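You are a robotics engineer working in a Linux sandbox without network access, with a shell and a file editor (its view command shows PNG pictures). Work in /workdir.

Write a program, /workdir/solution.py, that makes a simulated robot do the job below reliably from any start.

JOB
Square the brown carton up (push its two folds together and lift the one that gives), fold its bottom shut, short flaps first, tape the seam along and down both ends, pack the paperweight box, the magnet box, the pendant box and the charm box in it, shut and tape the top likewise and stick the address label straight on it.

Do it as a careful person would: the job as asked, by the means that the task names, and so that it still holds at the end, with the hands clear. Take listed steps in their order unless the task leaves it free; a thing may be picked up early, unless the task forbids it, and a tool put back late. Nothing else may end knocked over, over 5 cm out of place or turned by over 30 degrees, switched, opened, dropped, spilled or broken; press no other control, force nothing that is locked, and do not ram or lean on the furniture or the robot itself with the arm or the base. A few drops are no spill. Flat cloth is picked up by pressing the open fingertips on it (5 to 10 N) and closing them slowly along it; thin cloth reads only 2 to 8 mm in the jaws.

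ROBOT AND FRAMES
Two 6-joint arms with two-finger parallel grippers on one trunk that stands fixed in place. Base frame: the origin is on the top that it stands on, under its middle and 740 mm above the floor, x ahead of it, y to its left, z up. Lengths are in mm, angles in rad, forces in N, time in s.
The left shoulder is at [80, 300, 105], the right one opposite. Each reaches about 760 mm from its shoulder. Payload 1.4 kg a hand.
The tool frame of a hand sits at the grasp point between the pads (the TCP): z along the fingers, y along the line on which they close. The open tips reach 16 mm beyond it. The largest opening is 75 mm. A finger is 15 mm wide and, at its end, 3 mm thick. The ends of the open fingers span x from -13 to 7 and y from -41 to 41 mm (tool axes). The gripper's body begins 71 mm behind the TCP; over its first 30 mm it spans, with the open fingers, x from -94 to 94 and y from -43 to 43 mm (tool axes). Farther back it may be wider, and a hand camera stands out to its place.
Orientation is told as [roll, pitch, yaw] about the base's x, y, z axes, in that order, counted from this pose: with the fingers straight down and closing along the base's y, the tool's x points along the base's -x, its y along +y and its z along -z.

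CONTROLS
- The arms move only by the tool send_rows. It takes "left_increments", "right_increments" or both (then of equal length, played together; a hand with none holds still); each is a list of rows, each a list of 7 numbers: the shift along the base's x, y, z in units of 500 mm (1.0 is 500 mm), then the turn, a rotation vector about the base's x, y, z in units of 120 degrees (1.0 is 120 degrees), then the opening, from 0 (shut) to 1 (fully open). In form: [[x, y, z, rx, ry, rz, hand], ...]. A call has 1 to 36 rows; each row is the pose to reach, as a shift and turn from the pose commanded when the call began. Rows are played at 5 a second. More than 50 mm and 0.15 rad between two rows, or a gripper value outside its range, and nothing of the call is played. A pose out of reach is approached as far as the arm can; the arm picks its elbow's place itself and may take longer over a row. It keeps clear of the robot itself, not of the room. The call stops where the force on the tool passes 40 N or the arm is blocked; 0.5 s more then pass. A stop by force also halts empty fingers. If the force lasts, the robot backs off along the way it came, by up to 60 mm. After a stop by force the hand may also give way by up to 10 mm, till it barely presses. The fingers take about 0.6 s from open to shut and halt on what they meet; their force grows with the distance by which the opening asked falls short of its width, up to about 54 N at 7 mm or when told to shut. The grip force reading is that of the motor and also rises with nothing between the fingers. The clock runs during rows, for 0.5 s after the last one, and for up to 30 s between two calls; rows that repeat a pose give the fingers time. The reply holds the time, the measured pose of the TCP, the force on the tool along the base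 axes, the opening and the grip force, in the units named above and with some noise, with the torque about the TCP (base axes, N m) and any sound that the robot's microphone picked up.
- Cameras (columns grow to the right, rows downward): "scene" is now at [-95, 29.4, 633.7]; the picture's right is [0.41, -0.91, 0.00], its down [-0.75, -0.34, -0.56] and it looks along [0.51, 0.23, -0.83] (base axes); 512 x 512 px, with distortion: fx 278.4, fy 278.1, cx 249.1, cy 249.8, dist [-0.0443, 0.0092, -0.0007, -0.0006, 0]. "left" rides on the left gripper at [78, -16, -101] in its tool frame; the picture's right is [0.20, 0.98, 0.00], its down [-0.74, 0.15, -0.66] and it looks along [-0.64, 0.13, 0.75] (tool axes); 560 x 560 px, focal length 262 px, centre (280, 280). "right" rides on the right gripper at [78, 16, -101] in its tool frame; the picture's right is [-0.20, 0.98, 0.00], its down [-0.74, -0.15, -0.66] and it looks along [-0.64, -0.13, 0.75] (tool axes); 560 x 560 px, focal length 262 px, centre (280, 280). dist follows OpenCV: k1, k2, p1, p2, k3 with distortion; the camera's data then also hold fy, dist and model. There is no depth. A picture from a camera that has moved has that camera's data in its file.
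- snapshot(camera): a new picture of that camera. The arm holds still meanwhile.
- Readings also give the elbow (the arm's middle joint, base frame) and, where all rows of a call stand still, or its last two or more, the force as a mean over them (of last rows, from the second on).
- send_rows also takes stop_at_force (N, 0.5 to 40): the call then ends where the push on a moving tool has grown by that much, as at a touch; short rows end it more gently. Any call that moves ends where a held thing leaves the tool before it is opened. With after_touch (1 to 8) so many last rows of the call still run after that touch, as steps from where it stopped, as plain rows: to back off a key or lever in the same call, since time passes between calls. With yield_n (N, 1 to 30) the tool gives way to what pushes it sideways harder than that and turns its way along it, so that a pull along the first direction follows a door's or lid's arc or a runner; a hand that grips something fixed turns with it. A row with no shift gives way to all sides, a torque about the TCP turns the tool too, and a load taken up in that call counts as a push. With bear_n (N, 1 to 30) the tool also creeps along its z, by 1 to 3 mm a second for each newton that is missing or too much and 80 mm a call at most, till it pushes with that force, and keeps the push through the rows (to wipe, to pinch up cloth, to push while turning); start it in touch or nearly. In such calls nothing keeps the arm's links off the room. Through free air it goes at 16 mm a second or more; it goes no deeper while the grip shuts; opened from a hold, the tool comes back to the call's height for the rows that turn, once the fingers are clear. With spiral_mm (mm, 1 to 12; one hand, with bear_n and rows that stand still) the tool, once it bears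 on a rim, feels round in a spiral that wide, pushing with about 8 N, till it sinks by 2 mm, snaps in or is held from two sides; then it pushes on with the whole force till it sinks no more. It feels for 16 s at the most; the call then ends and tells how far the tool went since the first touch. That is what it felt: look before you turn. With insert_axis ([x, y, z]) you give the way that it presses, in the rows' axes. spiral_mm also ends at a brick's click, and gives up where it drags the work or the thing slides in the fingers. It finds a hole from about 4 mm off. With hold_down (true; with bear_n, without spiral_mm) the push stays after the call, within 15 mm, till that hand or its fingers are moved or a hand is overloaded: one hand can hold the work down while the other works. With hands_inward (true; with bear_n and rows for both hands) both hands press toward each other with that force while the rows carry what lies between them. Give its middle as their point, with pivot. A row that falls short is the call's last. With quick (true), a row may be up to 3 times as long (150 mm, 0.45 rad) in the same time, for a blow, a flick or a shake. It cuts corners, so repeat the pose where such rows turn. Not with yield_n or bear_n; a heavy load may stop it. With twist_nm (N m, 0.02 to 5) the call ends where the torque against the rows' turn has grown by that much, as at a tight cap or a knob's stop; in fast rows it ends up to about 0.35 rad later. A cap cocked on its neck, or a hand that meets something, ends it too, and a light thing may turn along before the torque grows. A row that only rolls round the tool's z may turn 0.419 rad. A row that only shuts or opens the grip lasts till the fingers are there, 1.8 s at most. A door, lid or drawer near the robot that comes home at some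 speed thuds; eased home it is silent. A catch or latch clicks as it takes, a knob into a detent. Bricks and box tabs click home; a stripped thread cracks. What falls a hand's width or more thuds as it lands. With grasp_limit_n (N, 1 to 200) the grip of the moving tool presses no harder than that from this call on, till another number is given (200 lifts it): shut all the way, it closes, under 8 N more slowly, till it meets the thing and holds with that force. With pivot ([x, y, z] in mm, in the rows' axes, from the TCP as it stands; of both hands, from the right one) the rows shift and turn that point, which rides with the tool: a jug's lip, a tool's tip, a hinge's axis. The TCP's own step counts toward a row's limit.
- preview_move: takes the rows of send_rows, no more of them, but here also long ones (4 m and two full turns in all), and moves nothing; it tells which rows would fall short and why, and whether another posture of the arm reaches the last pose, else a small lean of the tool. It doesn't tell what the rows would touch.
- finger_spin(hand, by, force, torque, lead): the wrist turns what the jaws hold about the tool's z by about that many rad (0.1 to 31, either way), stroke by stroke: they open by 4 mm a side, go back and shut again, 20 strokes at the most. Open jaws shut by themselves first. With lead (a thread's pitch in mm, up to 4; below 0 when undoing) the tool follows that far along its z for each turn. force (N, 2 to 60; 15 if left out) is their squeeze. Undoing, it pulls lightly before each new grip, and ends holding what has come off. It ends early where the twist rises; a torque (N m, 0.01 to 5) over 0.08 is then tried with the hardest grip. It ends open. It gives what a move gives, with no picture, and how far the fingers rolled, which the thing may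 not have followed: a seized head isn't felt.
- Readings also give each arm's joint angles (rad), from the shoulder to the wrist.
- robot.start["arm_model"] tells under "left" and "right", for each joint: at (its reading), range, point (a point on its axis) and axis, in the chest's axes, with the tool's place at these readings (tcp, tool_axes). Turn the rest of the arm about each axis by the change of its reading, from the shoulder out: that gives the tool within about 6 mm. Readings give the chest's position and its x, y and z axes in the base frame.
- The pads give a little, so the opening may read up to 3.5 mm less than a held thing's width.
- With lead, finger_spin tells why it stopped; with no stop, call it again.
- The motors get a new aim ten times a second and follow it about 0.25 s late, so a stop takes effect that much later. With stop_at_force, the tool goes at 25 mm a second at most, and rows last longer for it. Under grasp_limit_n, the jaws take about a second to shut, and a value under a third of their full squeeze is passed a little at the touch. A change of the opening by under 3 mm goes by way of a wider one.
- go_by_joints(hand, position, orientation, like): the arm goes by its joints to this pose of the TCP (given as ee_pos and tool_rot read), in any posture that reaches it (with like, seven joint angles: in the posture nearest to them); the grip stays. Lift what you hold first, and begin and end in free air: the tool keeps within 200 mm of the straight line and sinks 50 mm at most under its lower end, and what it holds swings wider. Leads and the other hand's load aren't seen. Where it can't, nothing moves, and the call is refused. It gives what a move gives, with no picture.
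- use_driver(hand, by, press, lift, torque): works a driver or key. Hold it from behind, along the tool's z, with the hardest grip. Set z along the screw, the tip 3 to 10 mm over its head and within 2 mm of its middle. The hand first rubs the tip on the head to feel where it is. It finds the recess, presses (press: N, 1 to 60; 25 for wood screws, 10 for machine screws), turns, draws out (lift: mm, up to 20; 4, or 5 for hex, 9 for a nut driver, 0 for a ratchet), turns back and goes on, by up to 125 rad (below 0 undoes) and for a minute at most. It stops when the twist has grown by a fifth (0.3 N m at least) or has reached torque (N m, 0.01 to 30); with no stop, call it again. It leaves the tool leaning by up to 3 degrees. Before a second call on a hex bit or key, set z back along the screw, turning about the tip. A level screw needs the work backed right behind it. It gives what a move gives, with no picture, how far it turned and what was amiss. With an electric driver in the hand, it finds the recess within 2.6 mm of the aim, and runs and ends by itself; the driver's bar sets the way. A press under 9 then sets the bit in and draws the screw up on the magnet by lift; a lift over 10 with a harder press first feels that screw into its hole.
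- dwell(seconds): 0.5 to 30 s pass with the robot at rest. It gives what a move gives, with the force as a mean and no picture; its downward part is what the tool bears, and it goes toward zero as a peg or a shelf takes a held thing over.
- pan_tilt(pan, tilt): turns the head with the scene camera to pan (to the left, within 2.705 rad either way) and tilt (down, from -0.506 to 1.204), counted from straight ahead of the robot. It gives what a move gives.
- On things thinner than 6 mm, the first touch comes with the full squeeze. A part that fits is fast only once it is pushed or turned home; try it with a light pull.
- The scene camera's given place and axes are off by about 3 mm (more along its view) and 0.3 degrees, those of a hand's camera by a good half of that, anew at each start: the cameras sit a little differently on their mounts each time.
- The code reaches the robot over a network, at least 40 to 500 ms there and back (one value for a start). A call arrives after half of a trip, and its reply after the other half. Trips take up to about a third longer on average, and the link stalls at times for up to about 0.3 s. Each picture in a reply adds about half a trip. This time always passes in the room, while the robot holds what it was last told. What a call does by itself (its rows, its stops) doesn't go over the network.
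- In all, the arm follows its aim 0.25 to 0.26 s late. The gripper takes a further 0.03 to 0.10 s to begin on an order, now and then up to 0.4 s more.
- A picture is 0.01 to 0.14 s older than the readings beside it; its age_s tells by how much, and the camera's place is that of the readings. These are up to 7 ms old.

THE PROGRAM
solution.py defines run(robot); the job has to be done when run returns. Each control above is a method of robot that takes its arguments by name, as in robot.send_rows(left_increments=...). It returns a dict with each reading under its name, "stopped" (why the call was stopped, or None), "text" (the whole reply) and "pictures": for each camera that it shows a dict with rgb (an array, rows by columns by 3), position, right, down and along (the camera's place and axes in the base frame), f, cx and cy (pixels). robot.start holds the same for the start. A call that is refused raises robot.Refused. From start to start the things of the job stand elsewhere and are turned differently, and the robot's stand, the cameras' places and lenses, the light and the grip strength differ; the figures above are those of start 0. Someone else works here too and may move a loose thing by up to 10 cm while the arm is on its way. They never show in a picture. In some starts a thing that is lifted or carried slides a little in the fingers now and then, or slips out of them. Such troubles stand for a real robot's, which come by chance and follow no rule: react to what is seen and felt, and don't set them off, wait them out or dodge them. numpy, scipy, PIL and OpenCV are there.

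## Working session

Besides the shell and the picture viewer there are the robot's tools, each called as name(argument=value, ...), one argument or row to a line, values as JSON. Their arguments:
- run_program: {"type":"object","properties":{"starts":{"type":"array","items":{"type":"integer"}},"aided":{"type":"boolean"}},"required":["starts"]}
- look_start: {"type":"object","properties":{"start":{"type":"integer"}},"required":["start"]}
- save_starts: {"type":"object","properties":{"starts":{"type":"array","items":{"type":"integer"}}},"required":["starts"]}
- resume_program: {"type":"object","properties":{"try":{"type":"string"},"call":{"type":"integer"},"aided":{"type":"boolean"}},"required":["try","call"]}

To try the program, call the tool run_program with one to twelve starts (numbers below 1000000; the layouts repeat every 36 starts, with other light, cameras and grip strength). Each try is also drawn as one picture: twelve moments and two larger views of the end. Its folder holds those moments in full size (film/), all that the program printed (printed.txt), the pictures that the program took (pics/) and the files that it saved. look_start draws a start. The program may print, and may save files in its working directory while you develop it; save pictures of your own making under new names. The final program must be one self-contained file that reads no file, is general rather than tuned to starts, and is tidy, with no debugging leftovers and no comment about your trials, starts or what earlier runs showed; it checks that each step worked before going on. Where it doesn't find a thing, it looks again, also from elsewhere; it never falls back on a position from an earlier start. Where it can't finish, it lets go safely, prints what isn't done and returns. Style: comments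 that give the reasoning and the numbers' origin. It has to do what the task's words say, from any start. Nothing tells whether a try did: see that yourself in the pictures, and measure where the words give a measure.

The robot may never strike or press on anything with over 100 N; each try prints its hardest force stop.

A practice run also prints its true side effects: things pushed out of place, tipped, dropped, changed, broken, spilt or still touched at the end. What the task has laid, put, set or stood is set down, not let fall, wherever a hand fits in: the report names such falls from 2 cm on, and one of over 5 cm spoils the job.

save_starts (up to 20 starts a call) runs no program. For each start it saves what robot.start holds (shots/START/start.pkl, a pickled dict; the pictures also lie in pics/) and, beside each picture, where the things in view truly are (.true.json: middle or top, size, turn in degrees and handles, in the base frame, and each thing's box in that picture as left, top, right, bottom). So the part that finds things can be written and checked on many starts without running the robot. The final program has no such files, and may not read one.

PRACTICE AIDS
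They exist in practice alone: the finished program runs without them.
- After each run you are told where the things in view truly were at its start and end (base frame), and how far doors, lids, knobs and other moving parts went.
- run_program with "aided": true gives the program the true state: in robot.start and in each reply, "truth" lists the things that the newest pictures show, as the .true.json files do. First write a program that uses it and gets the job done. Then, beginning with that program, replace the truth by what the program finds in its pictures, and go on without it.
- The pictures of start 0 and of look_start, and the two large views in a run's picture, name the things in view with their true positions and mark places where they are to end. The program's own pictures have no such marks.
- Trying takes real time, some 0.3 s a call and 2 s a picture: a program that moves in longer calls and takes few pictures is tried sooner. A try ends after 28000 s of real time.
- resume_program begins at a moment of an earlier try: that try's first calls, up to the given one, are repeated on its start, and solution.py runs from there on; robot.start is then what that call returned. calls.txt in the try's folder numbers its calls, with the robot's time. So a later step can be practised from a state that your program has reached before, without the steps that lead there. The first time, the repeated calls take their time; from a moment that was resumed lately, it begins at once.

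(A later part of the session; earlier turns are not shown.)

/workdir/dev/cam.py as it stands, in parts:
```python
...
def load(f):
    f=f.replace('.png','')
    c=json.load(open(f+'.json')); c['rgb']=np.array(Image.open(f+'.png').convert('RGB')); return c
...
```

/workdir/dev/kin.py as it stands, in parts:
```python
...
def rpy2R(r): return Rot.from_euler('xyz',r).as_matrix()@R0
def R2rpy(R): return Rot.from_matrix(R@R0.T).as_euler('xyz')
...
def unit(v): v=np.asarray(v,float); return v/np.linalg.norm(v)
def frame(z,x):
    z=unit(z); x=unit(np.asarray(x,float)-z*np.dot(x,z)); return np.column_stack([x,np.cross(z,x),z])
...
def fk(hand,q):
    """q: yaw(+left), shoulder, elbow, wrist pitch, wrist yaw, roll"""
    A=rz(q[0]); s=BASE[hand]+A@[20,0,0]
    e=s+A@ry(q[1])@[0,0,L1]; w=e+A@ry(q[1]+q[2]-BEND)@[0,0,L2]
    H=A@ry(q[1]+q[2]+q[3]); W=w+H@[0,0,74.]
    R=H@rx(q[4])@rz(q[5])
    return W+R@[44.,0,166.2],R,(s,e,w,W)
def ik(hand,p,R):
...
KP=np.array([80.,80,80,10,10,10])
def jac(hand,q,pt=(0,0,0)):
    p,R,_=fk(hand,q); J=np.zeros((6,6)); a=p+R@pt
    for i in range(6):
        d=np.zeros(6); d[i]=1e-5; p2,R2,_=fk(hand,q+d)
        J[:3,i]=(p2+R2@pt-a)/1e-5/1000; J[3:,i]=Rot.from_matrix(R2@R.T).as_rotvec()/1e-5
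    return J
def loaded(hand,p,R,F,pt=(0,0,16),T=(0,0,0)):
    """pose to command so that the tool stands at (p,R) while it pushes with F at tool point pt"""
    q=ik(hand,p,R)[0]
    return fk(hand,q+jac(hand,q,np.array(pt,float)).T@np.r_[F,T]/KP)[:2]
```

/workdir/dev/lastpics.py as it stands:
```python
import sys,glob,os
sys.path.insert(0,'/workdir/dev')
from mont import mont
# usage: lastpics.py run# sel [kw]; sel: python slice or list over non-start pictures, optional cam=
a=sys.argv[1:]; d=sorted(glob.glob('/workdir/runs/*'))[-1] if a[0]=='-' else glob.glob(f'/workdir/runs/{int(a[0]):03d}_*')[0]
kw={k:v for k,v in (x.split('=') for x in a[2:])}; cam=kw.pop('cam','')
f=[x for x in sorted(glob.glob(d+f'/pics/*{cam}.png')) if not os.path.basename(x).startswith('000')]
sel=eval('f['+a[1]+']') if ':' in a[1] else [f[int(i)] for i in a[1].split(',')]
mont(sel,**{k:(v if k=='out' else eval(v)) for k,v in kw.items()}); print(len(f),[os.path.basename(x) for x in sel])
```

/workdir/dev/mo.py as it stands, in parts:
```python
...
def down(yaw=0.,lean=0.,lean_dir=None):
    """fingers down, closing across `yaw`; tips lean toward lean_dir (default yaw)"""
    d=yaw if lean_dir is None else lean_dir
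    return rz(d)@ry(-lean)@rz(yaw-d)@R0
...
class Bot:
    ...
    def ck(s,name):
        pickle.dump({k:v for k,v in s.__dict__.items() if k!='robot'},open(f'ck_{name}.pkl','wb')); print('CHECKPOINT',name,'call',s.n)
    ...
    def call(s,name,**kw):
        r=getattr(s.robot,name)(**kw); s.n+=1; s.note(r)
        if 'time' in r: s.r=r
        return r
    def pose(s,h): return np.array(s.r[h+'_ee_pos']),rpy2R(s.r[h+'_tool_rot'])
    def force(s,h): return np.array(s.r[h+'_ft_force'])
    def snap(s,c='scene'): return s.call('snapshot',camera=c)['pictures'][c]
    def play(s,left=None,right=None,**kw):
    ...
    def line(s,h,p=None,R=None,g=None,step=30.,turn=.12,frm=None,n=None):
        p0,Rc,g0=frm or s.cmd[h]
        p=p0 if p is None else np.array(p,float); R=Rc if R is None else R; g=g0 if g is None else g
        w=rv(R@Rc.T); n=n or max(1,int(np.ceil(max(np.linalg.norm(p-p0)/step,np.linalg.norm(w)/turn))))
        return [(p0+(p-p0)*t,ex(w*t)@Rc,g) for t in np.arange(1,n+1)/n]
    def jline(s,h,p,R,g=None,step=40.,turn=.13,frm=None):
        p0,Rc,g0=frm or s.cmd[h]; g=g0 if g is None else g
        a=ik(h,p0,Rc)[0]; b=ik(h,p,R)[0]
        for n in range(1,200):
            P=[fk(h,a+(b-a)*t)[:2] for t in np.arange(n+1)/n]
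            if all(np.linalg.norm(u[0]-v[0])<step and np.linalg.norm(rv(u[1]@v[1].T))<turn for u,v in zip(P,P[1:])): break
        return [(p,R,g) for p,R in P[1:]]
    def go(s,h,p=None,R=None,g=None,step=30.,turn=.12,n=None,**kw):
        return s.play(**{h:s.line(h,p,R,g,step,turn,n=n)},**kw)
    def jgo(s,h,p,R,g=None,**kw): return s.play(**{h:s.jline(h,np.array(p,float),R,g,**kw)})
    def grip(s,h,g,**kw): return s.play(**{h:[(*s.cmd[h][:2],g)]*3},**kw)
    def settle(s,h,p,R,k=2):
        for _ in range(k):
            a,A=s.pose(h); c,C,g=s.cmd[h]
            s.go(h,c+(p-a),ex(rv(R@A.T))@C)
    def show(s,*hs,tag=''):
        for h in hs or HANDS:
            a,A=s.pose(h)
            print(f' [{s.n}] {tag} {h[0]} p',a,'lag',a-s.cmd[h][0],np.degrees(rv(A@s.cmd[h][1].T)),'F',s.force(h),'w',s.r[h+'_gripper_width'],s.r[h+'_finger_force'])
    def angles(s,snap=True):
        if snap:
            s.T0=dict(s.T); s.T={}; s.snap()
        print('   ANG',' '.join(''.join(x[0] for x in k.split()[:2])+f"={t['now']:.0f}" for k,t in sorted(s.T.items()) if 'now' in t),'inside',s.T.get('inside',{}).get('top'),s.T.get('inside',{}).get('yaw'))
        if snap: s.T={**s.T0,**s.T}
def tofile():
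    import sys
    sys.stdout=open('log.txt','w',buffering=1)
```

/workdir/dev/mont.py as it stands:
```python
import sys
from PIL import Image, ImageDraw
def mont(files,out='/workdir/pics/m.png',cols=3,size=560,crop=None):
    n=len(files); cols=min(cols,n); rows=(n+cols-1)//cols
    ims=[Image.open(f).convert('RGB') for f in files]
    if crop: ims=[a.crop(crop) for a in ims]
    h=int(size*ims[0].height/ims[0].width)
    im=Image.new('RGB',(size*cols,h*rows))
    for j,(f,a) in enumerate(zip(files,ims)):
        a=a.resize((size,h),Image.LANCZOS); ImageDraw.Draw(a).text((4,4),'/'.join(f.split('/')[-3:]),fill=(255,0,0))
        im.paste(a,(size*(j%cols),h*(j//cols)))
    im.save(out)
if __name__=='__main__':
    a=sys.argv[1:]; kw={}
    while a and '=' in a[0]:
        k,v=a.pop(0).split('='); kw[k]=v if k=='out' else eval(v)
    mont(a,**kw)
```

```bash
cd /workdir; cat > solution.py <<'E'
import sys; sys.path.insert(0,'/workdir/dev')
from mo import *
def run(robot):
    tofile()
    b=Bot(robot,('011_start13','up'))
    a=np.radians(94); u=np.array([np.cos(a),np.sin(a),0]); up=np.array([0,0,1.]); w=np.array([np.sin(a),-np.cos(a),0])
    pl,R=b.pose('left'); pl=pl-up*2
    b.go('left',*loaded('left',pl,R,-8*up-2*u),n=4); b.show('left')
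    b.play(right=b.line('right',b.pose('right')[0]+[10,-35,30],down(-0.1,.3,1.5))); b.angles()
    b.play(right=b.line('right',np.array([300,-450,190.]),down(0,.5)))
    Rr=down(0,.3); p=np.array([300,-270,164.])
    b.go('right',p+[0,0,30],Rr,g=.5); b.angles()
    b.go('right',*loaded('right',p,Rr,-10*up),n=6); b.go('right',*loaded('right',p,Rr,-10*up-3.5*u),n=2); b.show()
    b.go('left',pl+u*60+up*20,R); b.show('right'); b.angles()
    b.ck('held')
    t=b.T['right bottom flap']; print(t)
    H=np.array(t['pivot']); H[2]=78
    def at(phi,r=45):
        f=np.radians(phi); d=np.radians(-90-min(45,phi*.5)); z=np.array([np.cos(d),np.sin(d),0]); Rl=frame(z,np.cross(up,z))
        tip=H+r*(np.cos(f)*w-np.sin(f)*u)+4*(np.sin(f)*w+np.cos(f)*u)
        return tip-16*z,Rl,0
    p,Rl,_=at(0); b.play(left=b.jline('left',p+u*50+up*60,Rl)); b.go('left',p+u*30); b.angles()
    for lo,hi in ((0,40),(40,90),(90,125)):
        b.play(left=[at(f) for f in np.arange(lo,hi+1,5)]); b.show('left'); b.angles()
        b.ck(f'f{hi}')
        b.play(left=[at(f) for f in np.arange(hi,-11,-10)]); b.angles()
        b.play(left=[at(f) for f in np.arange(0,hi+1,10)])
    b.go('right',b.pose('right')[0]+[0,-20,50],Rr); b.angles()
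    b.play(left=[at(f) for f in np.arange(125,-11,-10)]); b.angles()
E
```

```text
(no output)
```

resume_program(
  try="011_start13",
  call=46,
  aided=true,
)

```text
start 13: the program ran to its end; ended at 111 s after 32 calls; force stops 0; side effects: none; picture: runs/015_start13/film.png
truly, at the start (base frame, mm): brown carton middle [247.0, -187.0, 2.0], turned 98.0 degrees; paperweight box middle [182.0, -502.0, 28.0], turned -129.0 degrees; brown carton inside top [292.0, -181.0, 74.0], turned 98.0 degrees; magnet box middle [115.0, -576.0, 28.0], turned -137.0 degrees; pendant box middle [257.0, -568.0, 28.0], turned -134.0 degrees; charm box middle [190.0, -643.0, 28.0], turned -126.0 degrees; address label middle [277.0, 312.0, 75.0], turned 121.0 degrees; brown carton left bottom flap middle [333.0, -205.0, 8.0], turned to 0.0 degrees (shut 90.0, open 0.0); label feeder middle [254.0, 299.0, 38.0], turned 121.0 degrees; brown carton front bottom flap middle [333.0, -175.0, 2.0], turned to 0.0 degrees (shut 90.0, open 0.0); brown carton left wall middle [252.0, -217.0, 8.0], turned to 2.0 degrees (shut 90.0, open 0.0); brown carton left top flap middle [170.0, -229.0, 8.0], turned to 0.0 degrees (shut 90.0, open 0.0); brown carton front top flap middle [162.0, -199.0, 2.0], turned to 0.0 degrees (shut 90.0, open 0.0); red tape gun middle [208.0, 115.0, 29.0], turned -175.0 degrees; brown carton back bottom flap middle [313.0, -37.0, 11.0], turned to 0.0 degrees (shut 90.0, open 0.0); brown carton back wall middle [228.0, -49.0, 11.0], turned to 178.0 degrees (shut 90.0, open 0.0)
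truly, at the end (base frame, mm): brown carton middle [265.0, -342.0, 2.0], turned 79.0 degrees; paperweight box middle [182.0, -502.0, 28.0], turned -129.0 degrees; brown carton inside top [308.0, -351.0, 74.0], turned 79.0 degrees; magnet box middle [115.0, -576.0, 28.0], turned -137.0 degrees; pendant box middle [257.0, -568.0, 28.0], turned -134.0 degrees; address label middle [277.0, 312.0, 75.0], turned 121.0 degrees; brown carton right wall middle [292.0, -199.0, 57.0], turned to 50.9 degrees (shut 90.0, open 0.0); brown carton back wall middle [281.0, -256.0, 114.0], turned to 129.1 degrees (shut 90.0, open 0.0); brown carton back bottom flap middle [366.0, -272.0, 114.0], turned to 0.1 degrees (shut 90.0, open 0.0); brown carton right bottom flap middle [373.0, -215.0, 57.0], turned to -0.2 degrees (shut 90.0, open 0.0); brown carton right top flap middle [211.0, -184.0, 57.0], turned to -0.1 degrees (shut 90.0, open 0.0); brown carton left bottom flap middle [335.0, -414.0, 59.0], turned to 0.3 degrees (shut 90.0, open 0.0); brown carton left wall middle [254.0, -399.0, 59.0], turned to 50.9 degrees (shut 90.0, open 0.0); brown carton back top flap middle [196.0, -239.0, 114.0], turned to 0.8 degrees (shut 90.0, open 0.0); brown carton left top flap middle [173.0, -383.0, 59.0], turned to 0.1 degrees (shut 90.0, open 0.0); brown carton front top flap middle [180.0, -326.0, 2.0], turned to 0.2 degrees (shut 90.0, open 0.0)
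truly, parts that move: brown carton left bottom flap turns from 90 (shut) to 0 (open) degrees: 0 at the start, 0 to 0.3 on the way, 0.3 at the end; brown carton front bottom flap turns from 90 (shut) to 0 (open) degrees: 0 at the start, 0 to 0 on the way, 0 at the end; brown carton left wall turns from 90 (shut) to 0 (open) degrees: 2 at the start, 2 to 97.1 on the way, 50.9 at the end; brown carton left top flap turns from 90 (shut) to 0 (open) degrees: 0 at the start, 0 to 0.1 on the way, 0.1 at the end; brown carton front top flap turns from 90 (shut) to 0 (open) degrees: 0 at the start, 0 to 0.2 on the way, 0.2 at the end; brown carton back bottom flap turns from 90 (shut) to 0 (open) degrees: 0 at the start, 0 to 0.1 on the way, 0.1 at the end; brown carton back wall turns from 90 (shut) to 0 (open) degrees: 178 at the start, 82.9 to 178 on the way, 129.1 at the end; brown carton right wall turns from 90 (shut) to 0 (open) degrees: 89.6 at the start, 50.9 to 97.1 on the way, 50.9 at the end
```

```bash
cd /workdir; dev/log; python dev/lastpics.py - 0:12 size=380 cols=4 'crop=(150,130,450,430)'
```

```text
/workdir/runs/015_start13 19:06
 [47]  l p [ 244.8 -160.3  144.3] lag [  8.8 -19.2  54.8] [-9.1 -2.9 -1. ] F [-1.5  2.7 10.9] w 0.0 38.2
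   ANG bb=0 bt=1 bw=91 ft=0 lb=0 lt=0 lw=89 rb=-0 rt=-0 rw=89 inside None None
   ANG bb=0 bt=1 bw=91 ft=0 lb=0 lt=0 lw=89 rb=-0 rt=-0 rw=89 inside None None
 [54]  l p [ 236.7 -135.3   80.4] lag [ 0.7  5.8 -9.1] [3.2 2.3 0.8] F [ 1.  -1.6  1.2] w 0.0 38.6
 [54]  r p [ 308.4 -277.3  158.7] lag [22.3  8.  10.5] [ 0.3 -9.9  3.3] F [-1.4  2.6 19. ] w 38.3 0.9
 [55]  r p [ 308.4 -277.4  158.7] lag [22.3  7.9 10.5] [ 0.2 -9.9  3.2] F [-2.1  2.9 18. ] w 38.3 0.7
   ANG bb=0 bt=1 bw=94 ft=0 lb=0 lt=0 lw=86 rb=-0 rt=-0 rw=86 inside None None
CHECKPOINT held call 56
{'name': 'brown carton right bottom flap', 'centre': [327.0, -172.0, 70.0], 'handles': [[352.0, -171.0, 45.0]], 'moves': 'turns', 'axis': [-0.09, -0.08, -0.99], 'pivot': [291.0, -174.0, 73.0], 'now': 
  >> 58 left hand out of reach, approached as far as the arm can: row 1 (row 1: joint 4 at its end (1 is at the shoulder); short by 18.0 mm and 0.0 rad)
   ANG bb=0 bt=1 bw=94 ft=0 lb=0 lt=0 lw=86 rb=-0 rt=-0 rw=86 inside None None
 [60]  l p [ 331.6 -152.4  122.5] lag [-3.6 29.8 44.5] [-3.7  2.9  1.3] F [-1.8  2.1  1.6] w 0.0 38.0
   ANG bb=0 bt=1 bw=94 ft=0 lb=0 lt=0 lw=86 rb=-0 rt=-0 rw=86 inside None None
CHECKPOINT f40 call 61
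   ANG bb=0 bt=1 bw=94 ft=0 lb=0 lt=0 lw=86 rb=-0 rt=-0 rw=86 inside None None
!! IK left 10 11 [ 309.4 -207.3   78. ] [-0.82, 0.97, 1.62, -1.02, 1.54, 1.57] -0.0
  >> 65 left hand out of reach, approached as far as the arm can: row 10 (row 10: joint 4 at its end (1 is at the shoulder); short by 2.0 mm and 0.052 rad)
 [65]  l p [ 316.9 -175.4  122.4] lag [ 7.5 31.9 44.4] [-1.5  3.1  7.1] F [ 0.1  1.9 -0.3] w 0.0 38.7
   ANG bb=0 bt=1 bw=85 ft=0 lb=0 lt=0 lw=95 rb=-0 rt=-0 rw=95 inside None None
CHECKPOINT f90 call 66
!! IK left 0 11 [ 309.4 -207.3   78. ] [-0.82, 0.97, 1.62, -1.02, 1.54, 1.57] -0.0
   ANG bb=0 bt=1 bw=84 ft=0 lb=0 lt=0 lw=96 rb=-0 rt=-0 rw=96 inside None None
!! IK left 9 10 [ 309.4 -207.3   78. ] [-0.82, 0.97, 1.62, -1.02, 1.54, 1.57] -0.0
!! IK left 0 8 [ 309.4 -207.3   78. ] [-0.82, 0.97, 1.62, -1.02, 1.54, 1.57] -0.0
 [70]  l p [ 288.  -173.6  110.3] lag [ 5.4 29.7 32.3] [0.6 4.4 6. ] F [ 2.8 -1.5 -2.1] w 0.0 39.0
   ANG bb=0 bt=1 bw=84 ft=0 lb=0 lt=0 lw=96 rb=-0 rt=-0 rw=96 inside None None
CHECKPOINT f125 call 71
   ANG bb=0 bt=1 bw=83 ft=0 lb=0 lt=0 lw=97 rb=-0 rt=-0 rw=97 inside None None
!! IK left 9 13 [ 309.4 -207.3   78. ] [-0.82, 0.97, 1.62, -1.02, 1.54, 1.57] -0.0
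   ANG bb=0 bt=1 bw=110 ft=0 lb=0 lt=0 lw=70 rb=-0 rt=-0 rw=70 inside None None
   ANG bb=0 bt=1 bw=129 ft=0 lb=0 lt=0 lw=51 rb=-0 rt=-0 rw=51 inside None None
13 ['061_right.png', '064_scene.png', '067_scene.png', '071_scene.png', '075_scene.png', '077_scene.png', '079_scene.png', '082_scene.png', '084_scene.png', '088_scene.png', '090_scene.png', '093_scene.png']
```

View /workdir/pics/m.png

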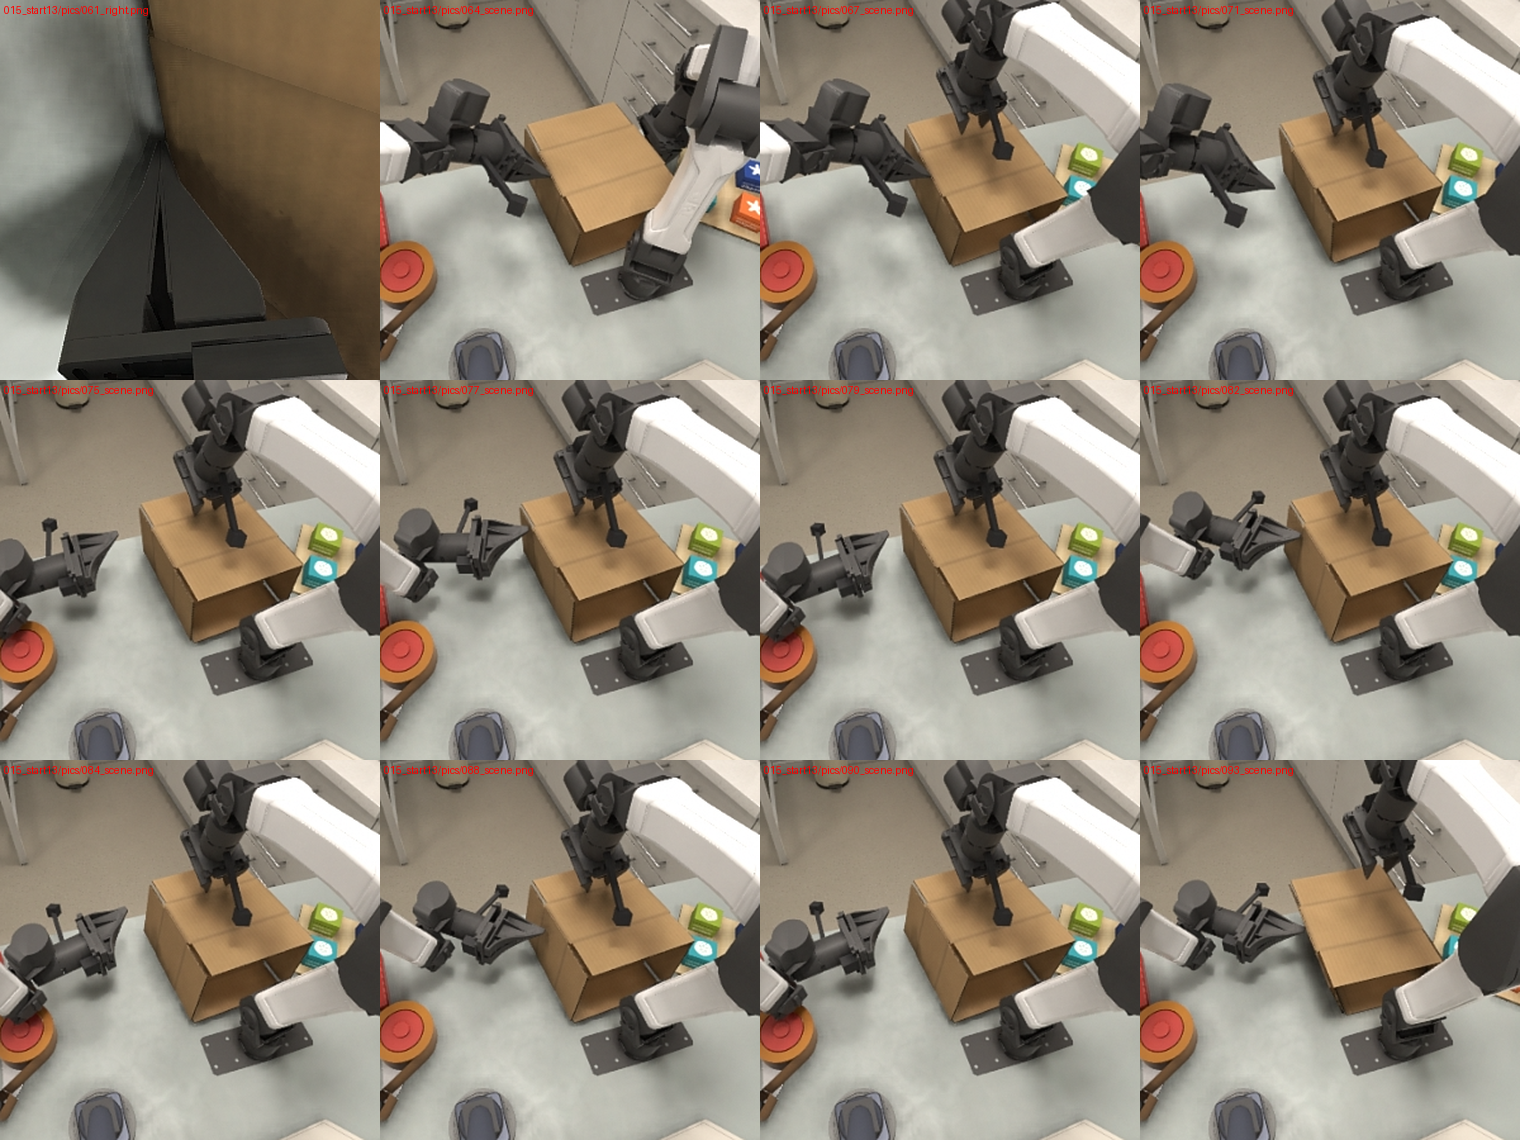

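```bash
cd /workdir; python -c "
import pickle,json
s=pickle.load(open('shots/13/start.pkl','rb'))
for h in ('left','right'):
    m=s['arm_model'][h]
    print(h, json.dumps(m)[:1500])
"; sed -n 55,62p runs/015_start13/calls.txt | cut -c1-400
```

```text
left {"at": [0.0089, 0.43947, 0.0, 1.33622, 1.39888, 1.56207, 0.011], "range": [[-2.58309, 3.01942], [-1.53589, 2.05949], [0.0, 0.0], [0.03491, 3.05433], [-1.53589, 1.53589], [0.03491, 3.10669], [-2.05949, 2.05949]], "point": [[60.0, 300.0, -40.9], [80.0, 299.8, 0.0], [80.0, 299.8, 0.0], [192.3, 298.8, 238.9], [444.4, 296.6, 247.8], [481.4, 296.3, 172.5], [440.8, 296.3, 138.6]], "axis": [[0.0, 0.0, -1.0], [0.0088, 1.0, 0.0], [0.0, 0.0, 0.0], [0.0088, 1.0, 0.0], [0.0088, 1.0, 0.0], [0.9994, -0.0088, -0.033], [0.0331, 0.0084, 0.9994]], "slides": [false, false, false, false, false, false, false], "tcp": [392.5, 295.1, 9.1], "tool_axes": [[-0.9995, -0.0022, 0.0331], [-0.0024, 1.0, -0.0083], [-0.0331, -0.0084, -0.9994]]}
right {"at": [0.0075, 0.45832, 0.0, 1.28788, 1.4303, 1.56469, 0.01082], "range": [[-2.58309, 3.01942], [-1.53589, 2.05949], [0.0, 0.0], [0.03491, 3.05433], [-1.53589, 1.53589], [0.03491, 3.10669], [-2.05949, 2.05949]], "point": [[60.0, -300.0, -40.9], [80.0, -299.8, 0.0], [80.0, -299.8, 0.0], [196.8, -298.9, 236.8], [448.5, -297.0, 253.1], [485.4, -296.8, 177.8], [444.7, -296.9, 143.9]], "axis": [[0.0, 0.0, 1.0], [-0.0075, 1.0, 0.0], [0.0, 0.0, 0.0], [-0.0075, 1.0, 0.0], [-0.0075, 1.0, 0.0], [-0.9994, -0.0075, 0.035], [-0.035, 0.0058, -0.9994]], "slides": [false, false, false, false, false, false, false], "tcp": [396.1, -296.0, 14.5], "tool_axes": [[-0.9994, 0.0032, 0.035], [0.0034, 1.0, 0.0057], [-0.035, 0.0058, -0.9994]]}
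55 71.4 s send_rows
56 71.7 s snapshot
57 77.8 s send_rows
58 78.7 s send_rows
59 78.9 s snapshot
60 81.5 s send_rows
61 81.7 s snapshot
62 83.8 s send_rows
```

```bash
cd /workdir; python -c "
import sys; sys.path.insert(0,'dev')
from mo import *
for n in ('held','f40','f90'):
    st=pickle.load(open(f'runs/015_start13/ck_{n}.pkl','rb')); r=st['r']
    np.set_printoptions(precision=2)
    print(n,r['left_joint angles'],ik('left',np.array(r['left_ee_pos']),rpy2R(r['left_tool_rot'])),ik('left',*st['cmd']['left'][:2]))
print(r['text'])
z=np.array([0,-1,0.]);R=frame(z,[1,0,0]);print(ik('left',np.array([333,-114,118.]),R))
"
```

```text
held [0.881, 0.093, 0.0, 1.99, 0.278, 1.082, 1.211] (array([-0.88,  0.09,  1.99,  0.28,  0.49, -1.21]), np.float64(0.8487462080931658)) (array([-0.88,  0.06,  2.01,  0.19,  0.51, -1.22]), np.float64(0.8413921177427863))
f40 [0.782, 0.689, 0.0, 2.114, -1.407, 0.463, -1.388] (array([-0.78,  0.69,  2.11, -1.41,  1.11,  1.39]), np.float64(0.1290538838728914)) (array([-0.82,  0.81,  1.98, -1.22,  1.1 ,  1.57]), np.float64(0.31697473970536283))
f90 [0.775, 0.876, 0.0, 1.798, -1.553, 0.127, -1.103] (array([-0.78,  0.88,  1.8 , -1.56,  1.44,  1.09]), np.float64(-0.02544470013479816)) (array([-0.82,  0.97,  1.62, -1.02,  1.54,  1.57]), np.float64(-0.001961700247725906))
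time: 88.6
left_ee_pos: [316.9, -175.4, 122.4]
left_tool_rot: [1.627, -0.023, 2.48]
left_ft_force: [0.1, 1.9, -0.3]
left_torque: [0.03, 0.01, 0.04]
left_gripper_width: 0.0
left_finger_force: 38.7
left_joint angles: [0.775, 0.876, 0.0, 1.798, -1.553, 0.127, -1.103]
left_elbow: [220.2, 143.3, 272.5]
left hand out of reach, approached as far as the arm can: row 10 (row 10: joint 4 at its end (1 is at the shoulder); short by 2.0 mm and 0.052 rad)
right_ee_pos: [309.5, -297.0, 160.4]
right_tool_rot: [-0.189, -0.379, 0.082]
right_ft_force: [-1.5, -0.1, 17.2]
right_torque: [0.4, -0.02, 0.01]
right_gripper_width: 37.6
right_finger_force: 0.0
right_joint angles: [0.141, -0.253, 0.0, 1.918, 1.11, 1.782, 0.058]
right_elbow: [12.4, -307.6, 359.4]
left joints allow a turn about the tool's z of: [0.873, -3.142]
chest position: [0.0, 0.0, 104.9]
chest axes: [[1.0, 0.0, 0.0002], [0.0, 1.0, -0.0001], [-0.0002, 0.0001, 1.0]]
head pan, tilt: [-0.262, 0.883]
(array([-0.82,  0.48,  2.4 , -1.31,  0.75,  1.57]), np.float64(0.22697882776131428))
```

```bash
cd /workdir; cat > solution.py <<'E'
import sys; sys.path.insert(0,'/workdir/dev')
from mo import *
def run(robot):
    tofile(); np.set_printoptions(precision=2)
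    b=Bot(robot,('015_start13','held'))
    z=np.array([0,-1,0.]);R=frame(z,[1,0,0])
    P=b.jline('left',np.array([332,-101,138.]),R)
    print([np.round(ik('left',p,R_)[0],2).tolist() for p,R_,g in P[::4]])
    r=b.play(left=P); print(r['text']); b.show('left')
    for d in ([0,-7,-20],[0,-20,-60],[0,20,0],[0,60,0],[0,0,40]):
        r=b.call('preview_move',left_increments=[[*(np.array(d)/500),0,0,0,0]]); print(d,ik('left',b.cmd['left'][0]+d,R),r['text'])
E
```

```text
(no output)
```

resume_program(
  try="015_start13",
  call=56,
  aided=false,
)

```text
start 13: the program ran to its end; ended at 79 s after 6 calls; force stops 0; side effects: order carton back is still touched; picture: runs/016_start13/film.png
truly, at the start (base frame, mm): brown carton middle [247.0, -187.0, 2.0], turned 98.0 degrees; paperweight box middle [182.0, -502.0, 28.0], turned -129.0 degrees; brown carton inside top [292.0, -181.0, 74.0], turned 98.0 degrees; magnet box middle [115.0, -576.0, 28.0], turned -137.0 degrees; pendant box middle [257.0, -568.0, 28.0], turned -134.0 degrees; charm box middle [190.0, -643.0, 28.0], turned -126.0 degrees; address label middle [277.0, 312.0, 75.0], turned 121.0 degrees; brown carton left bottom flap middle [333.0, -205.0, 8.0], turned to 0.0 degrees (shut 90.0, open 0.0); label feeder middle [254.0, 299.0, 38.0], turned 121.0 degrees; brown carton front bottom flap middle [333.0, -175.0, 2.0], turned to 0.0 degrees (shut 90.0, open 0.0); brown carton left wall middle [252.0, -217.0, 8.0], turned to 2.0 degrees (shut 90.0, open 0.0); brown carton left top flap middle [170.0, -229.0, 8.0], turned to 0.0 degrees (shut 90.0, open 0.0); brown carton front top flap middle [162.0, -199.0, 2.0], turned to 0.0 degrees (shut 90.0, open 0.0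); red tape gun middle [208.0, 115.0, 29.0], turned -175.0 degrees; brown carton back bottom flap middle [313.0, -37.0, 11.0], turned to 0.0 degrees (shut 90.0, open 0.0); brown carton back wall middle [228.0, -49.0, 11.0], turned to 178.0 degrees (shut 90.0, open 0.0)
truly, at the end (base frame, mm): brown carton middle [246.0, -285.0, 7.0], turned 94.0 degrees; paperweight box middle [182.0, -502.0, 28.0], turned -129.0 degrees; pendant box middle [257.0, -568.0, 28.0], turned -134.0 degrees; charm box middle [190.0, -643.0, 28.0], turned -126.0 degrees; address label middle [277.0, 312.0, 75.0], turned 121.0 degrees; brown carton back bottom flap middle [345.0, -268.0, 141.0], turned to 0.1 degrees (shut 90.0, open 0.0); brown carton back wall middle [259.0, -274.0, 149.0], turned to 94.3 degrees (shut 90.0, open 0.0); brown carton right bottom flap middle [327.0, -172.0, 70.0], turned to -0.1 degrees (shut 90.0, open 0.0); brown carton right wall middle [245.0, -178.0, 78.0], turned to 85.7 degrees (shut 90.0, open 0.0); brown carton back top flap middle [174.0, -281.0, 157.0], turned to 0.8 degrees (shut 90.0, open 0.0); brown carton right top flap middle [163.0, -184.0, 85.0], turned to -0.1 degrees (shut 90.0, open 0.0); brown carton left top flap middle [179.0, -387.0, 86.0], turned to 0.0 degrees (shut 90.0, open 0.0); brown carton front top flap middle [161.0, -292.0, 15.0], turned to 0.2 degrees (shut 90.0, open 0.0); red tape gun middle [208.0, 115.0, 29.0], turned -175.0 degrees; goods board middle [186.0, -572.0, 4.0], turned -132.0 degrees; label feeder middle [254.0, 299.0, 38.0], turned 121.0 degrees
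truly, parts that move: brown carton left bottom flap turns from 90 (shut) to 0 (open) degrees: 0 at the start, 0 to 0 on the way, 0 at the end; brown carton front bottom flap turns from 90 (shut) to 0 (open) degrees: 0 at the start, 0 to 0 on the way, 0 at the end; brown carton left wall turns from 90 (shut) to 0 (open) degrees: 2 at the start, 2 to 89.7 on the way, 85.7 at the end; brown carton left top flap turns from 90 (shut) to 0 (open) degrees: 0 at the start, 0 to 0 on the way, 0 at the end; brown carton front top flap turns from 90 (shut) to 0 (open) degrees: 0 at the start, 0 to 0.2 on the way, 0.2 at the end; brown carton back bottom flap turns from 90 (shut) to 0 (open) degrees: 0 at the start, 0 to 0.1 on the way, 0.1 at the end; brown carton back wall turns from 90 (shut) to 0 (open) degrees: 178 at the start, 90.3 to 178 on the way, 94.3 at the end; brown carton right wall turns from 90 (shut) to 0 (open) degrees: 89.6 at the start, 83.5 to 89.7 on the way, 85.7 at the end
```

```bash
cd /workdir; dev/log 500
```

```text
/workdir/runs/016_start13 19:08
[[-0.88, 0.08, 2.02, 0.14, 0.52, -1.11], [-0.87, 0.12, 2.09, -0.08, 0.56, -0.68], [-0.85, 0.17, 2.15, -0.31, 0.6, -0.25], [-0.84, 0.22, 2.22, -0.53, 0.64, 0.18], [-0.83, 0.27, 2.29, -0.75, 0.68, 0.61], [-0.82, 0.32, 2.35, -0.97, 0.72, 1.03], [-0.8, 0.37, 2.42, -1.19, 0.76, 1.46]]
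time: 77.8
left_ee_pos: [331.3, -92.7, 125.0]
left_tool_rot: [1.651, -0.04, -3.133]
left_ft_force: [-0.6, 0.3, 1.8]
left_torque: [0.0, 0.07, 0.03]
left_gripper_width: 0.0
left_finger_force: 38.3
left_joint angles: [0.789, 0.501, 0.0, 2.473, -1.515, 0.805, -1.454]
left_elbow: [164.5, 197.0, 339.8]
right_ee_pos: [308.6, -278.2, 158.9]
right_tool_rot: [-0.082, -0.377, 0.066]
right_ft_force: [-1.8, 3.8, 18.9]
right_torque: [0.53, 0.04, 0.04]
right_gripper_width: 38.2
right_finger_force: 0.7
right_joint angles: [0.15, -0.253, 0.0, 1.915, 1.11, 1.684, 0.079]
right_elbow: [13.3, -306.7, 360.7]
left joints allow a turn about the tool's z of: [0.0, -3.491]
chest position: [0.0, 0.0, 104.9]
chest axes: [[1.0, 0.0, 0.0002], [0.0, 1.0, -0.0002], [-0.0002, 0.0002, 1.0]]
head pan, tilt: [-0.262, 0.883]
 [57]  l p [331.3 -92.7 125. ] lag [ -0.7   8.3 -13. ] [-4.6   2.27  0.58] F [-0.6  0.3  1.8] w 0.0 38.3
[0, -7, -20] (array([-0.81,  0.47,  2.42, -1.32,  0.76,  1.57]), np.float64(0.215845624718229)) left hand would fall short: row 1 (row 1: joint 4 at its end (1 is at the shoulder); short by 18.0 mm and 0.0 rad; no clear posture reaches the last pose from here; it does with the tool turned by [0.262, 0.0, -0.017] rad about the base axes)
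[0, -20, -60] (array([-0.84,  0.65,  2.37, -1.46,  0.73,  1.57]), np.float64(0.0788044357424853)) left hand would fall short: row 1 (row 1: joint 4 at its end (1 is at the shoulder); short by 60.0 mm and 0.0 rad; no clear posture reaches the last pose from here; it does with the tool turned by [0.262, 0.0, -0.017] rad about the base axes)
[0, 20, 0] (array([-0.76,  0.34,  2.49, -1.27,  0.82,  1.57]), np.float64(0.26971059257852104)) left hand would fall short: row 1 (row 1: joint 4 at its end (1 is at the shoulder); short by 11.0 mm and 0.017 rad; no clear posture reaches the last pose from here; it does with the tool turned by [0.262, 0.0, -0.017] rad about the base axes)
[0, 60, 0] (array([-0.65,  0.28,  2.6 , -1.31,  0.92,  1.57]), np.float64(0.2274149097441196)) left hand would fall short: row 1 (row 1: joint 4 at its end (1 is at the shoulder); short by 51.0 mm and 0.017 rad; no clear posture reaches the last pose from here; it does with the tool turned by [0.262, 0.0, -0.017] rad about the base axes)
[0, 0, 40] (array([-0.8 ,  0.23,  2.4 , -1.06,  0.77,  1.57]), np.float64(0.4785463295230803)) every row is in reach
```

```bash
cd /workdir; cat >> dev/mo.py <<'E'
def _sync(s,h,p=None,R=None):
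    p=s.cmd[h][0] if p is None else np.array(p,float); R=s.cmd[h][1] if R is None else R
    r=s.call('go_by_joints',hand=h,position=[float(x) for x in p],orientation=[float(x) for x in R2rpy(R)]); s.cmd[h]=(p,R,s.cmd[h][2]); return r
Bot.sync=_sync
def _probe(s,h):
    out=[]
    p,R,g=s.cmd[h]
    for d in ([0,0,1],[1,0,0],[.5,.85,0],[.5,-.85,0]):
        d=unit(d); t=next(t for t in np.arange(0,900,.5) if ik(h,p+d*t,R)[1]<0)
        r=s.call('preview_move',**{h+'_increments':[[*map(float,d*(t+k*2-35)/500),0,0,0,g] for k in range(36)]})
        import re; m=re.search(r'row[s]? (\d+)',r['text']); out.append((int(m.group(1))-1)*2-35 if m else None)
    print('  probe',h,out)
Bot.probe=_probe
def _tr(s,*names):
    s.T0=dict(s.T); s.T={}; s.snap()
    for k,t in s.T.items():
        if any(n in k for n in names): print('   ',k,{a:v for a,v in t.items() if a not in('name','box','size','moves','shut_open')})
    s.T={**s.T0,**s.T}
Bot.tr=_tr
E
cat > solution.py <<'E'
import sys; sys.path.insert(0,'/workdir/dev')
from mo import *
def run(robot):
    tofile()
    b=Bot(robot); up=np.array([0,0,1.])
    b.probe('left'); b.probe('right')
    g=b.T['red tape gun']; a=np.radians(g['yaw']); X=np.array([np.cos(a),np.sin(a),0]); Y=np.cross(up,X)
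    P=np.array(g['centre'])-40*X-18*Y; P[2]=28
    R=down(a+np.pi)
    b.sync('left',P+up*80,R); b.show('left'); b.probe('left')
    b.sync('right',np.array([350,-450,120.]),down(0)); b.show('right'); b.probe('right')
    b.call('pan_tilt',pan=0.2,tilt=.95)
    b.snap('left')
    b.go('left',P,step=15); b.settle('left',P,R,1); b.show('left'); b.snap('left')
    b.grip('left',0); b.show('left'); b.tr('gun'); b.ck('gripped')
    b.go('left',P+up*70,step=10); b.call('dwell',seconds=1); b.show('left'); print(b.r['left_torque']); b.tr('gun'); b.snap('left')
    b.call('dwell',seconds=4); b.tr('gun')
    b.ck('lifted')
E
```

```text
(no output)
```

run_program(
  starts=[13],
  aided=true,
)

```text
start 13: the program ran to its end; ended at 23 s after 31 calls; force stops 0; side effects: order gun is still touched; picture: runs/017_start13/film.png
truly, at the start (base frame, mm): brown carton middle [247.0, -187.0, 2.0], turned 98.0 degrees; paperweight box middle [182.0, -502.0, 28.0], turned -129.0 degrees; brown carton inside top [292.0, -181.0, 74.0], turned 98.0 degrees; magnet box middle [115.0, -576.0, 28.0], turned -137.0 degrees; pendant box middle [257.0, -568.0, 28.0], turned -134.0 degrees; charm box middle [190.0, -643.0, 28.0], turned -126.0 degrees; address label middle [277.0, 312.0, 75.0], turned 121.0 degrees; brown carton left bottom flap middle [333.0, -205.0, 8.0], turned to 0.0 degrees (shut 90.0, open 0.0); label feeder middle [254.0, 299.0, 38.0], turned 121.0 degrees; brown carton front bottom flap middle [333.0, -175.0, 2.0], turned to 0.0 degrees (shut 90.0, open 0.0); brown carton left wall middle [252.0, -217.0, 8.0], turned to 2.0 degrees (shut 90.0, open 0.0); brown carton left top flap middle [170.0, -229.0, 8.0], turned to 0.0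 degrees (shut 90.0, open 0.0); brown carton front top flap middle [162.0, -199.0, 2.0], turned to 0.0 degrees (shut 90.0, open 0.0); red tape gun middle [208.0, 115.0, 29.0], turned -175.0 degrees; brown carton back bottom flap middle [313.0, -37.0, 11.0], turned to 0.0 degrees (shut 90.0, open 0.0); brown carton back wall middle [228.0, -49.0, 11.0], turned to 178.0 degrees (shut 90.0, open 0.0)
truly, at the end (base frame, mm): brown carton middle [247.0, -187.0, 2.0], turned 98.0 degrees; paperweight box middle [182.0, -502.0, 28.0], turned -129.0 degrees; brown carton inside top [292.0, -181.0, 74.0], turned 98.0 degrees; pendant box middle [257.0, -568.0, 28.0], turned -134.0 degrees; address label middle [277.0, 312.0, 75.0], turned 121.0 degrees; red tape gun middle [213.0, 111.0, 88.0], turned -173.0 degrees; label feeder middle [254.0, 299.0, 38.0], turned 121.0 degrees; brown carton back bottom flap middle [313.0, -37.0, 11.0], turned to 0.0 degrees (shut 90.0, open 0.0); brown carton back wall middle [228.0, -49.0, 11.0], turned to 178.0 degrees (shut 90.0, open 0.0); goods board middle [186.0, -572.0, 4.0], turned -132.0 degrees; brown carton back top flap middle [142.0, -61.0, 11.0], turned to 0.0 degrees (shut 90.0, open 0.0); brown carton left bottom flap middle [333.0, -206.0, 8.0], turned to 0.0 degrees (shut 90.0, open 0.0); brown carton left wall middle [252.0, -217.0, 8.0], turned to 2.0 degrees (shut 90.0, open 0.0); brown carton front bottom flap middle [333.0, -175.0, 2.0], turned to 0.0 degrees (shut 90.0, open 0.0); brown carton left top flap middle [170.0, -229.0, 8.0], turned to 0.0 degrees (shut 90.0, open 0.0); brown carton front top flap middle [162.0, -200.0, 2.0], turned to 0.0 degrees (shut 90.0, open 0.0)
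truly, parts that move: brown carton left bottom flap turns from 90 (shut) to 0 (open) degrees: 0 at the start, 0 to 0 on the way, 0 at the end; brown carton front bottom flap turns from 90 (shut) to 0 (open) degrees: 0 at the start, 0 to 0 on the way, 0 at the end; brown carton left wall turns from 90 (shut) to 0 (open) degrees: 2 at the start, 2 to 2 on the way, 2 at the end; brown carton left top flap turns from 90 (shut) to 0 (open) degrees: 0 at the start, 0 to 0 on the way, 0 at the end; brown carton front top flap turns from 90 (shut) to 0 (open) degrees: 0 at the start, 0 to 0 on the way, 0 at the end; brown carton back bottom flap turns from 90 (shut) to 0 (open) degrees: 0 at the start, 0 to 0 on the way, 0 at the end; brown carton back wall turns from 90 (shut) to 0 (open) degrees: 178 at the start, 178 to 178 on the way, 178 at the end; brown carton back top flap turns from 90 (shut) to 0 (open) degrees: 0 at the start, 0 to 0 on the way, 0 at the end
```

```bash
cd /workdir; dev/log; python dev/lastpics.py - 0:12 size=500 cols=3
```

```text
/workdir/runs/017_start13 19:11
  probe left [5, 7, 9, 9]
  probe right [5, 7, 11, 9]
 [9]  l p [248.6 134.6 107.9] lag [ 2.3 -1.8 -0.1] [-0.6  0.5 -0.2] F [ 2.7 -1.7  0.6] w 74.9 0.0
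  probe left [3, 7, 7, 7]
 [14]  r p [ 351.7 -450.2  117.3] lag [ 1.7 -0.2 -2.7] [ 0.   0.1 -0.2] F [ 5.1 -2.1  2. ] w 75.0 0.1
  probe right [5, 7, 11, 7]
 [22]  l p [247.6 137.3  27.8] lag [ 2.  -1.2  4.3] [-0.7 -0.3 -0.2] F [ 0.1 -0.4  1.2] w 74.9 0.0
 [24]  l p [246.7 138.6  26.6] lag [1.1 0.1 3.1] [-0.4 -0.3 -0.3] F [1.8 0.2 2.3] w 21.9 50.3
    red tape gun {'centre': [208.0, 112.0, 30.0], 'yaw': -174.0, 'tilt': 1, 'foot_top_z': [-1.0, 60.0], 'handles': [[299.0, 139.0, 29.0]]}
CHECKPOINT gripped call 25
 [27]  l p [250.2 140.4  86.3] lag [  3.9   4.  -11.7] [ 1.7 -0.  -0.1] F [ 0.8  0.2 -5.2] w 21.9 50.4
[0.06, -0.21, -0.05]
    red tape gun {'centre': [213.0, 112.0, 87.0], 'yaw': -173.0, 'tilt': 1, 'foot_top_z': [56.0, 119.0], 'handles': [[303.0, 140.0, 88.0]]}
    red tape gun {'centre': [213.0, 111.0, 88.0], 'yaw': -173.0, 'tilt': 1, 'foot_top_z': [56.0, 119.0], 'handles': [[304.0, 140.0, 89.0]]}
CHECKPOINT lifted call 31
6 ['021_left.png', '025_left.png', '027_scene.png', '030_scene.png', '031_left.png', '034_scene.png']
```

View /workdir/pics/m.png

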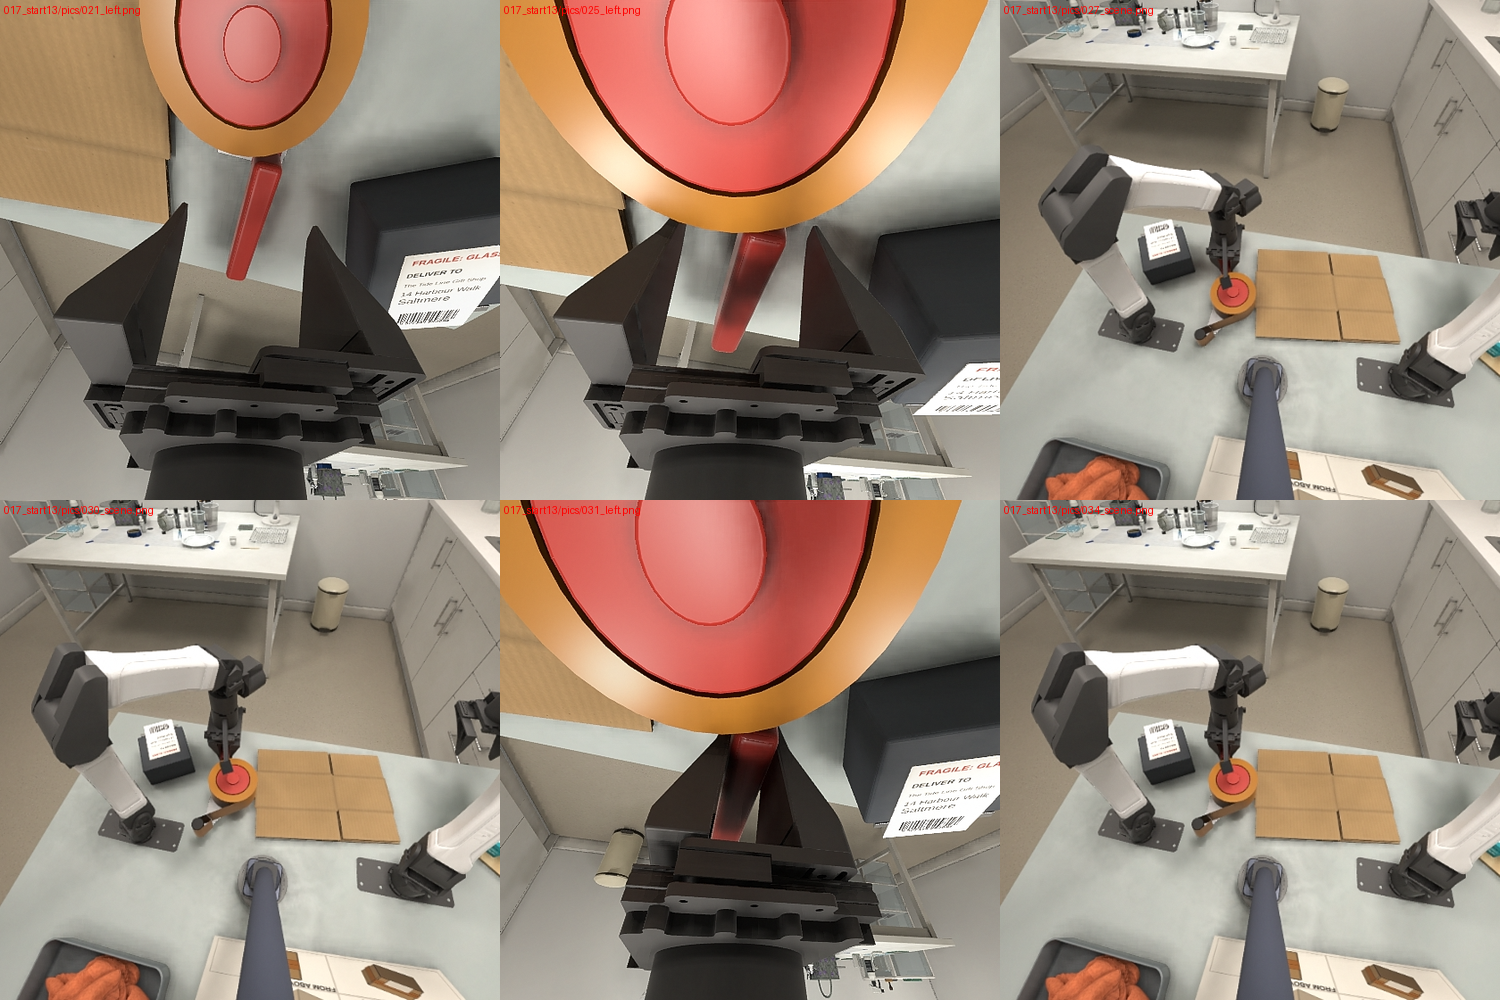

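```bash
cd /workdir; cat >> dev/kin.py <<'E'
def loads(hand,p,R,L):
    """L: list of (force the hand exerts, tool point)"""
    q=ik(hand,p,R)[0]
    return fk(hand,q+sum(jac(hand,q,np.array(pt,float))[:3].T@np.array(F,float) for F,pt in L)/KP)[:2]
E
cat > solution.py <<'E'
import sys; sys.path.insert(0,'/workdir/dev')
from mo import *
def run(robot):
    tofile()
    b=Bot(robot,('017_start13','lifted')); up=np.array([0,0,1.])
    ps=np.radians(-60); psi=np.array([np.cos(ps),np.sin(ps),0]); s=np.cross(up,psi); RO=np.array([181,32,-2.])
    O=np.array([200,-110,24.])
    def at(t,z,beta,f=0):
        be=np.radians(beta); R=frame(psi,-(np.cos(be)*s+np.sin(be)*up)); p=O+t*s+z*up-R@RO
        return (*loads('left',p,R,[(5*up,(45,0,0)),(-f*up,RO)]),0)
    def to(*a,**k): b.go('left',*at(*a)[:2],**k)
    def rep(tag):
        p,R=b.pose('left'); print(tag,'roller',p+R@RO,'F',b.force('left'),'T',b.r['left_torque']); b.tr('gun','tape'); b.snap('right')
    b.call('pan_tilt',pan=-.1,tilt=1.0)
    b.go('left',np.array([300,100,160.]),down(0,.3))
    b.jgo('left',*at(0,90,50)[:2]); 
    Rr=down(1.2,.5); pr=np.array([330,-215,24.])
    b.jgo('right',pr+up*60,Rr,.5); b.go('right',*loaded('right',pr,Rr,-7*up),step=15); b.show()
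    to(0,30,50); rep('above'); b.ck('above')
    to(0,0,50,3,step=8); rep('touch')
    to(40,0,50,3,step=8); rep('40')
    to(110,0,50,3,step=8); rep('110'); b.ck('laid')
    to(110,0,100,3,turn=.08); rep('100deg')
    to(110,0,130,3,turn=.05); rep('130deg')
    to(110,0,150,3,turn=.05); rep('150deg')
    to(110,50,150,0,step=8); rep('up')
E
```

```text
(no output)
```

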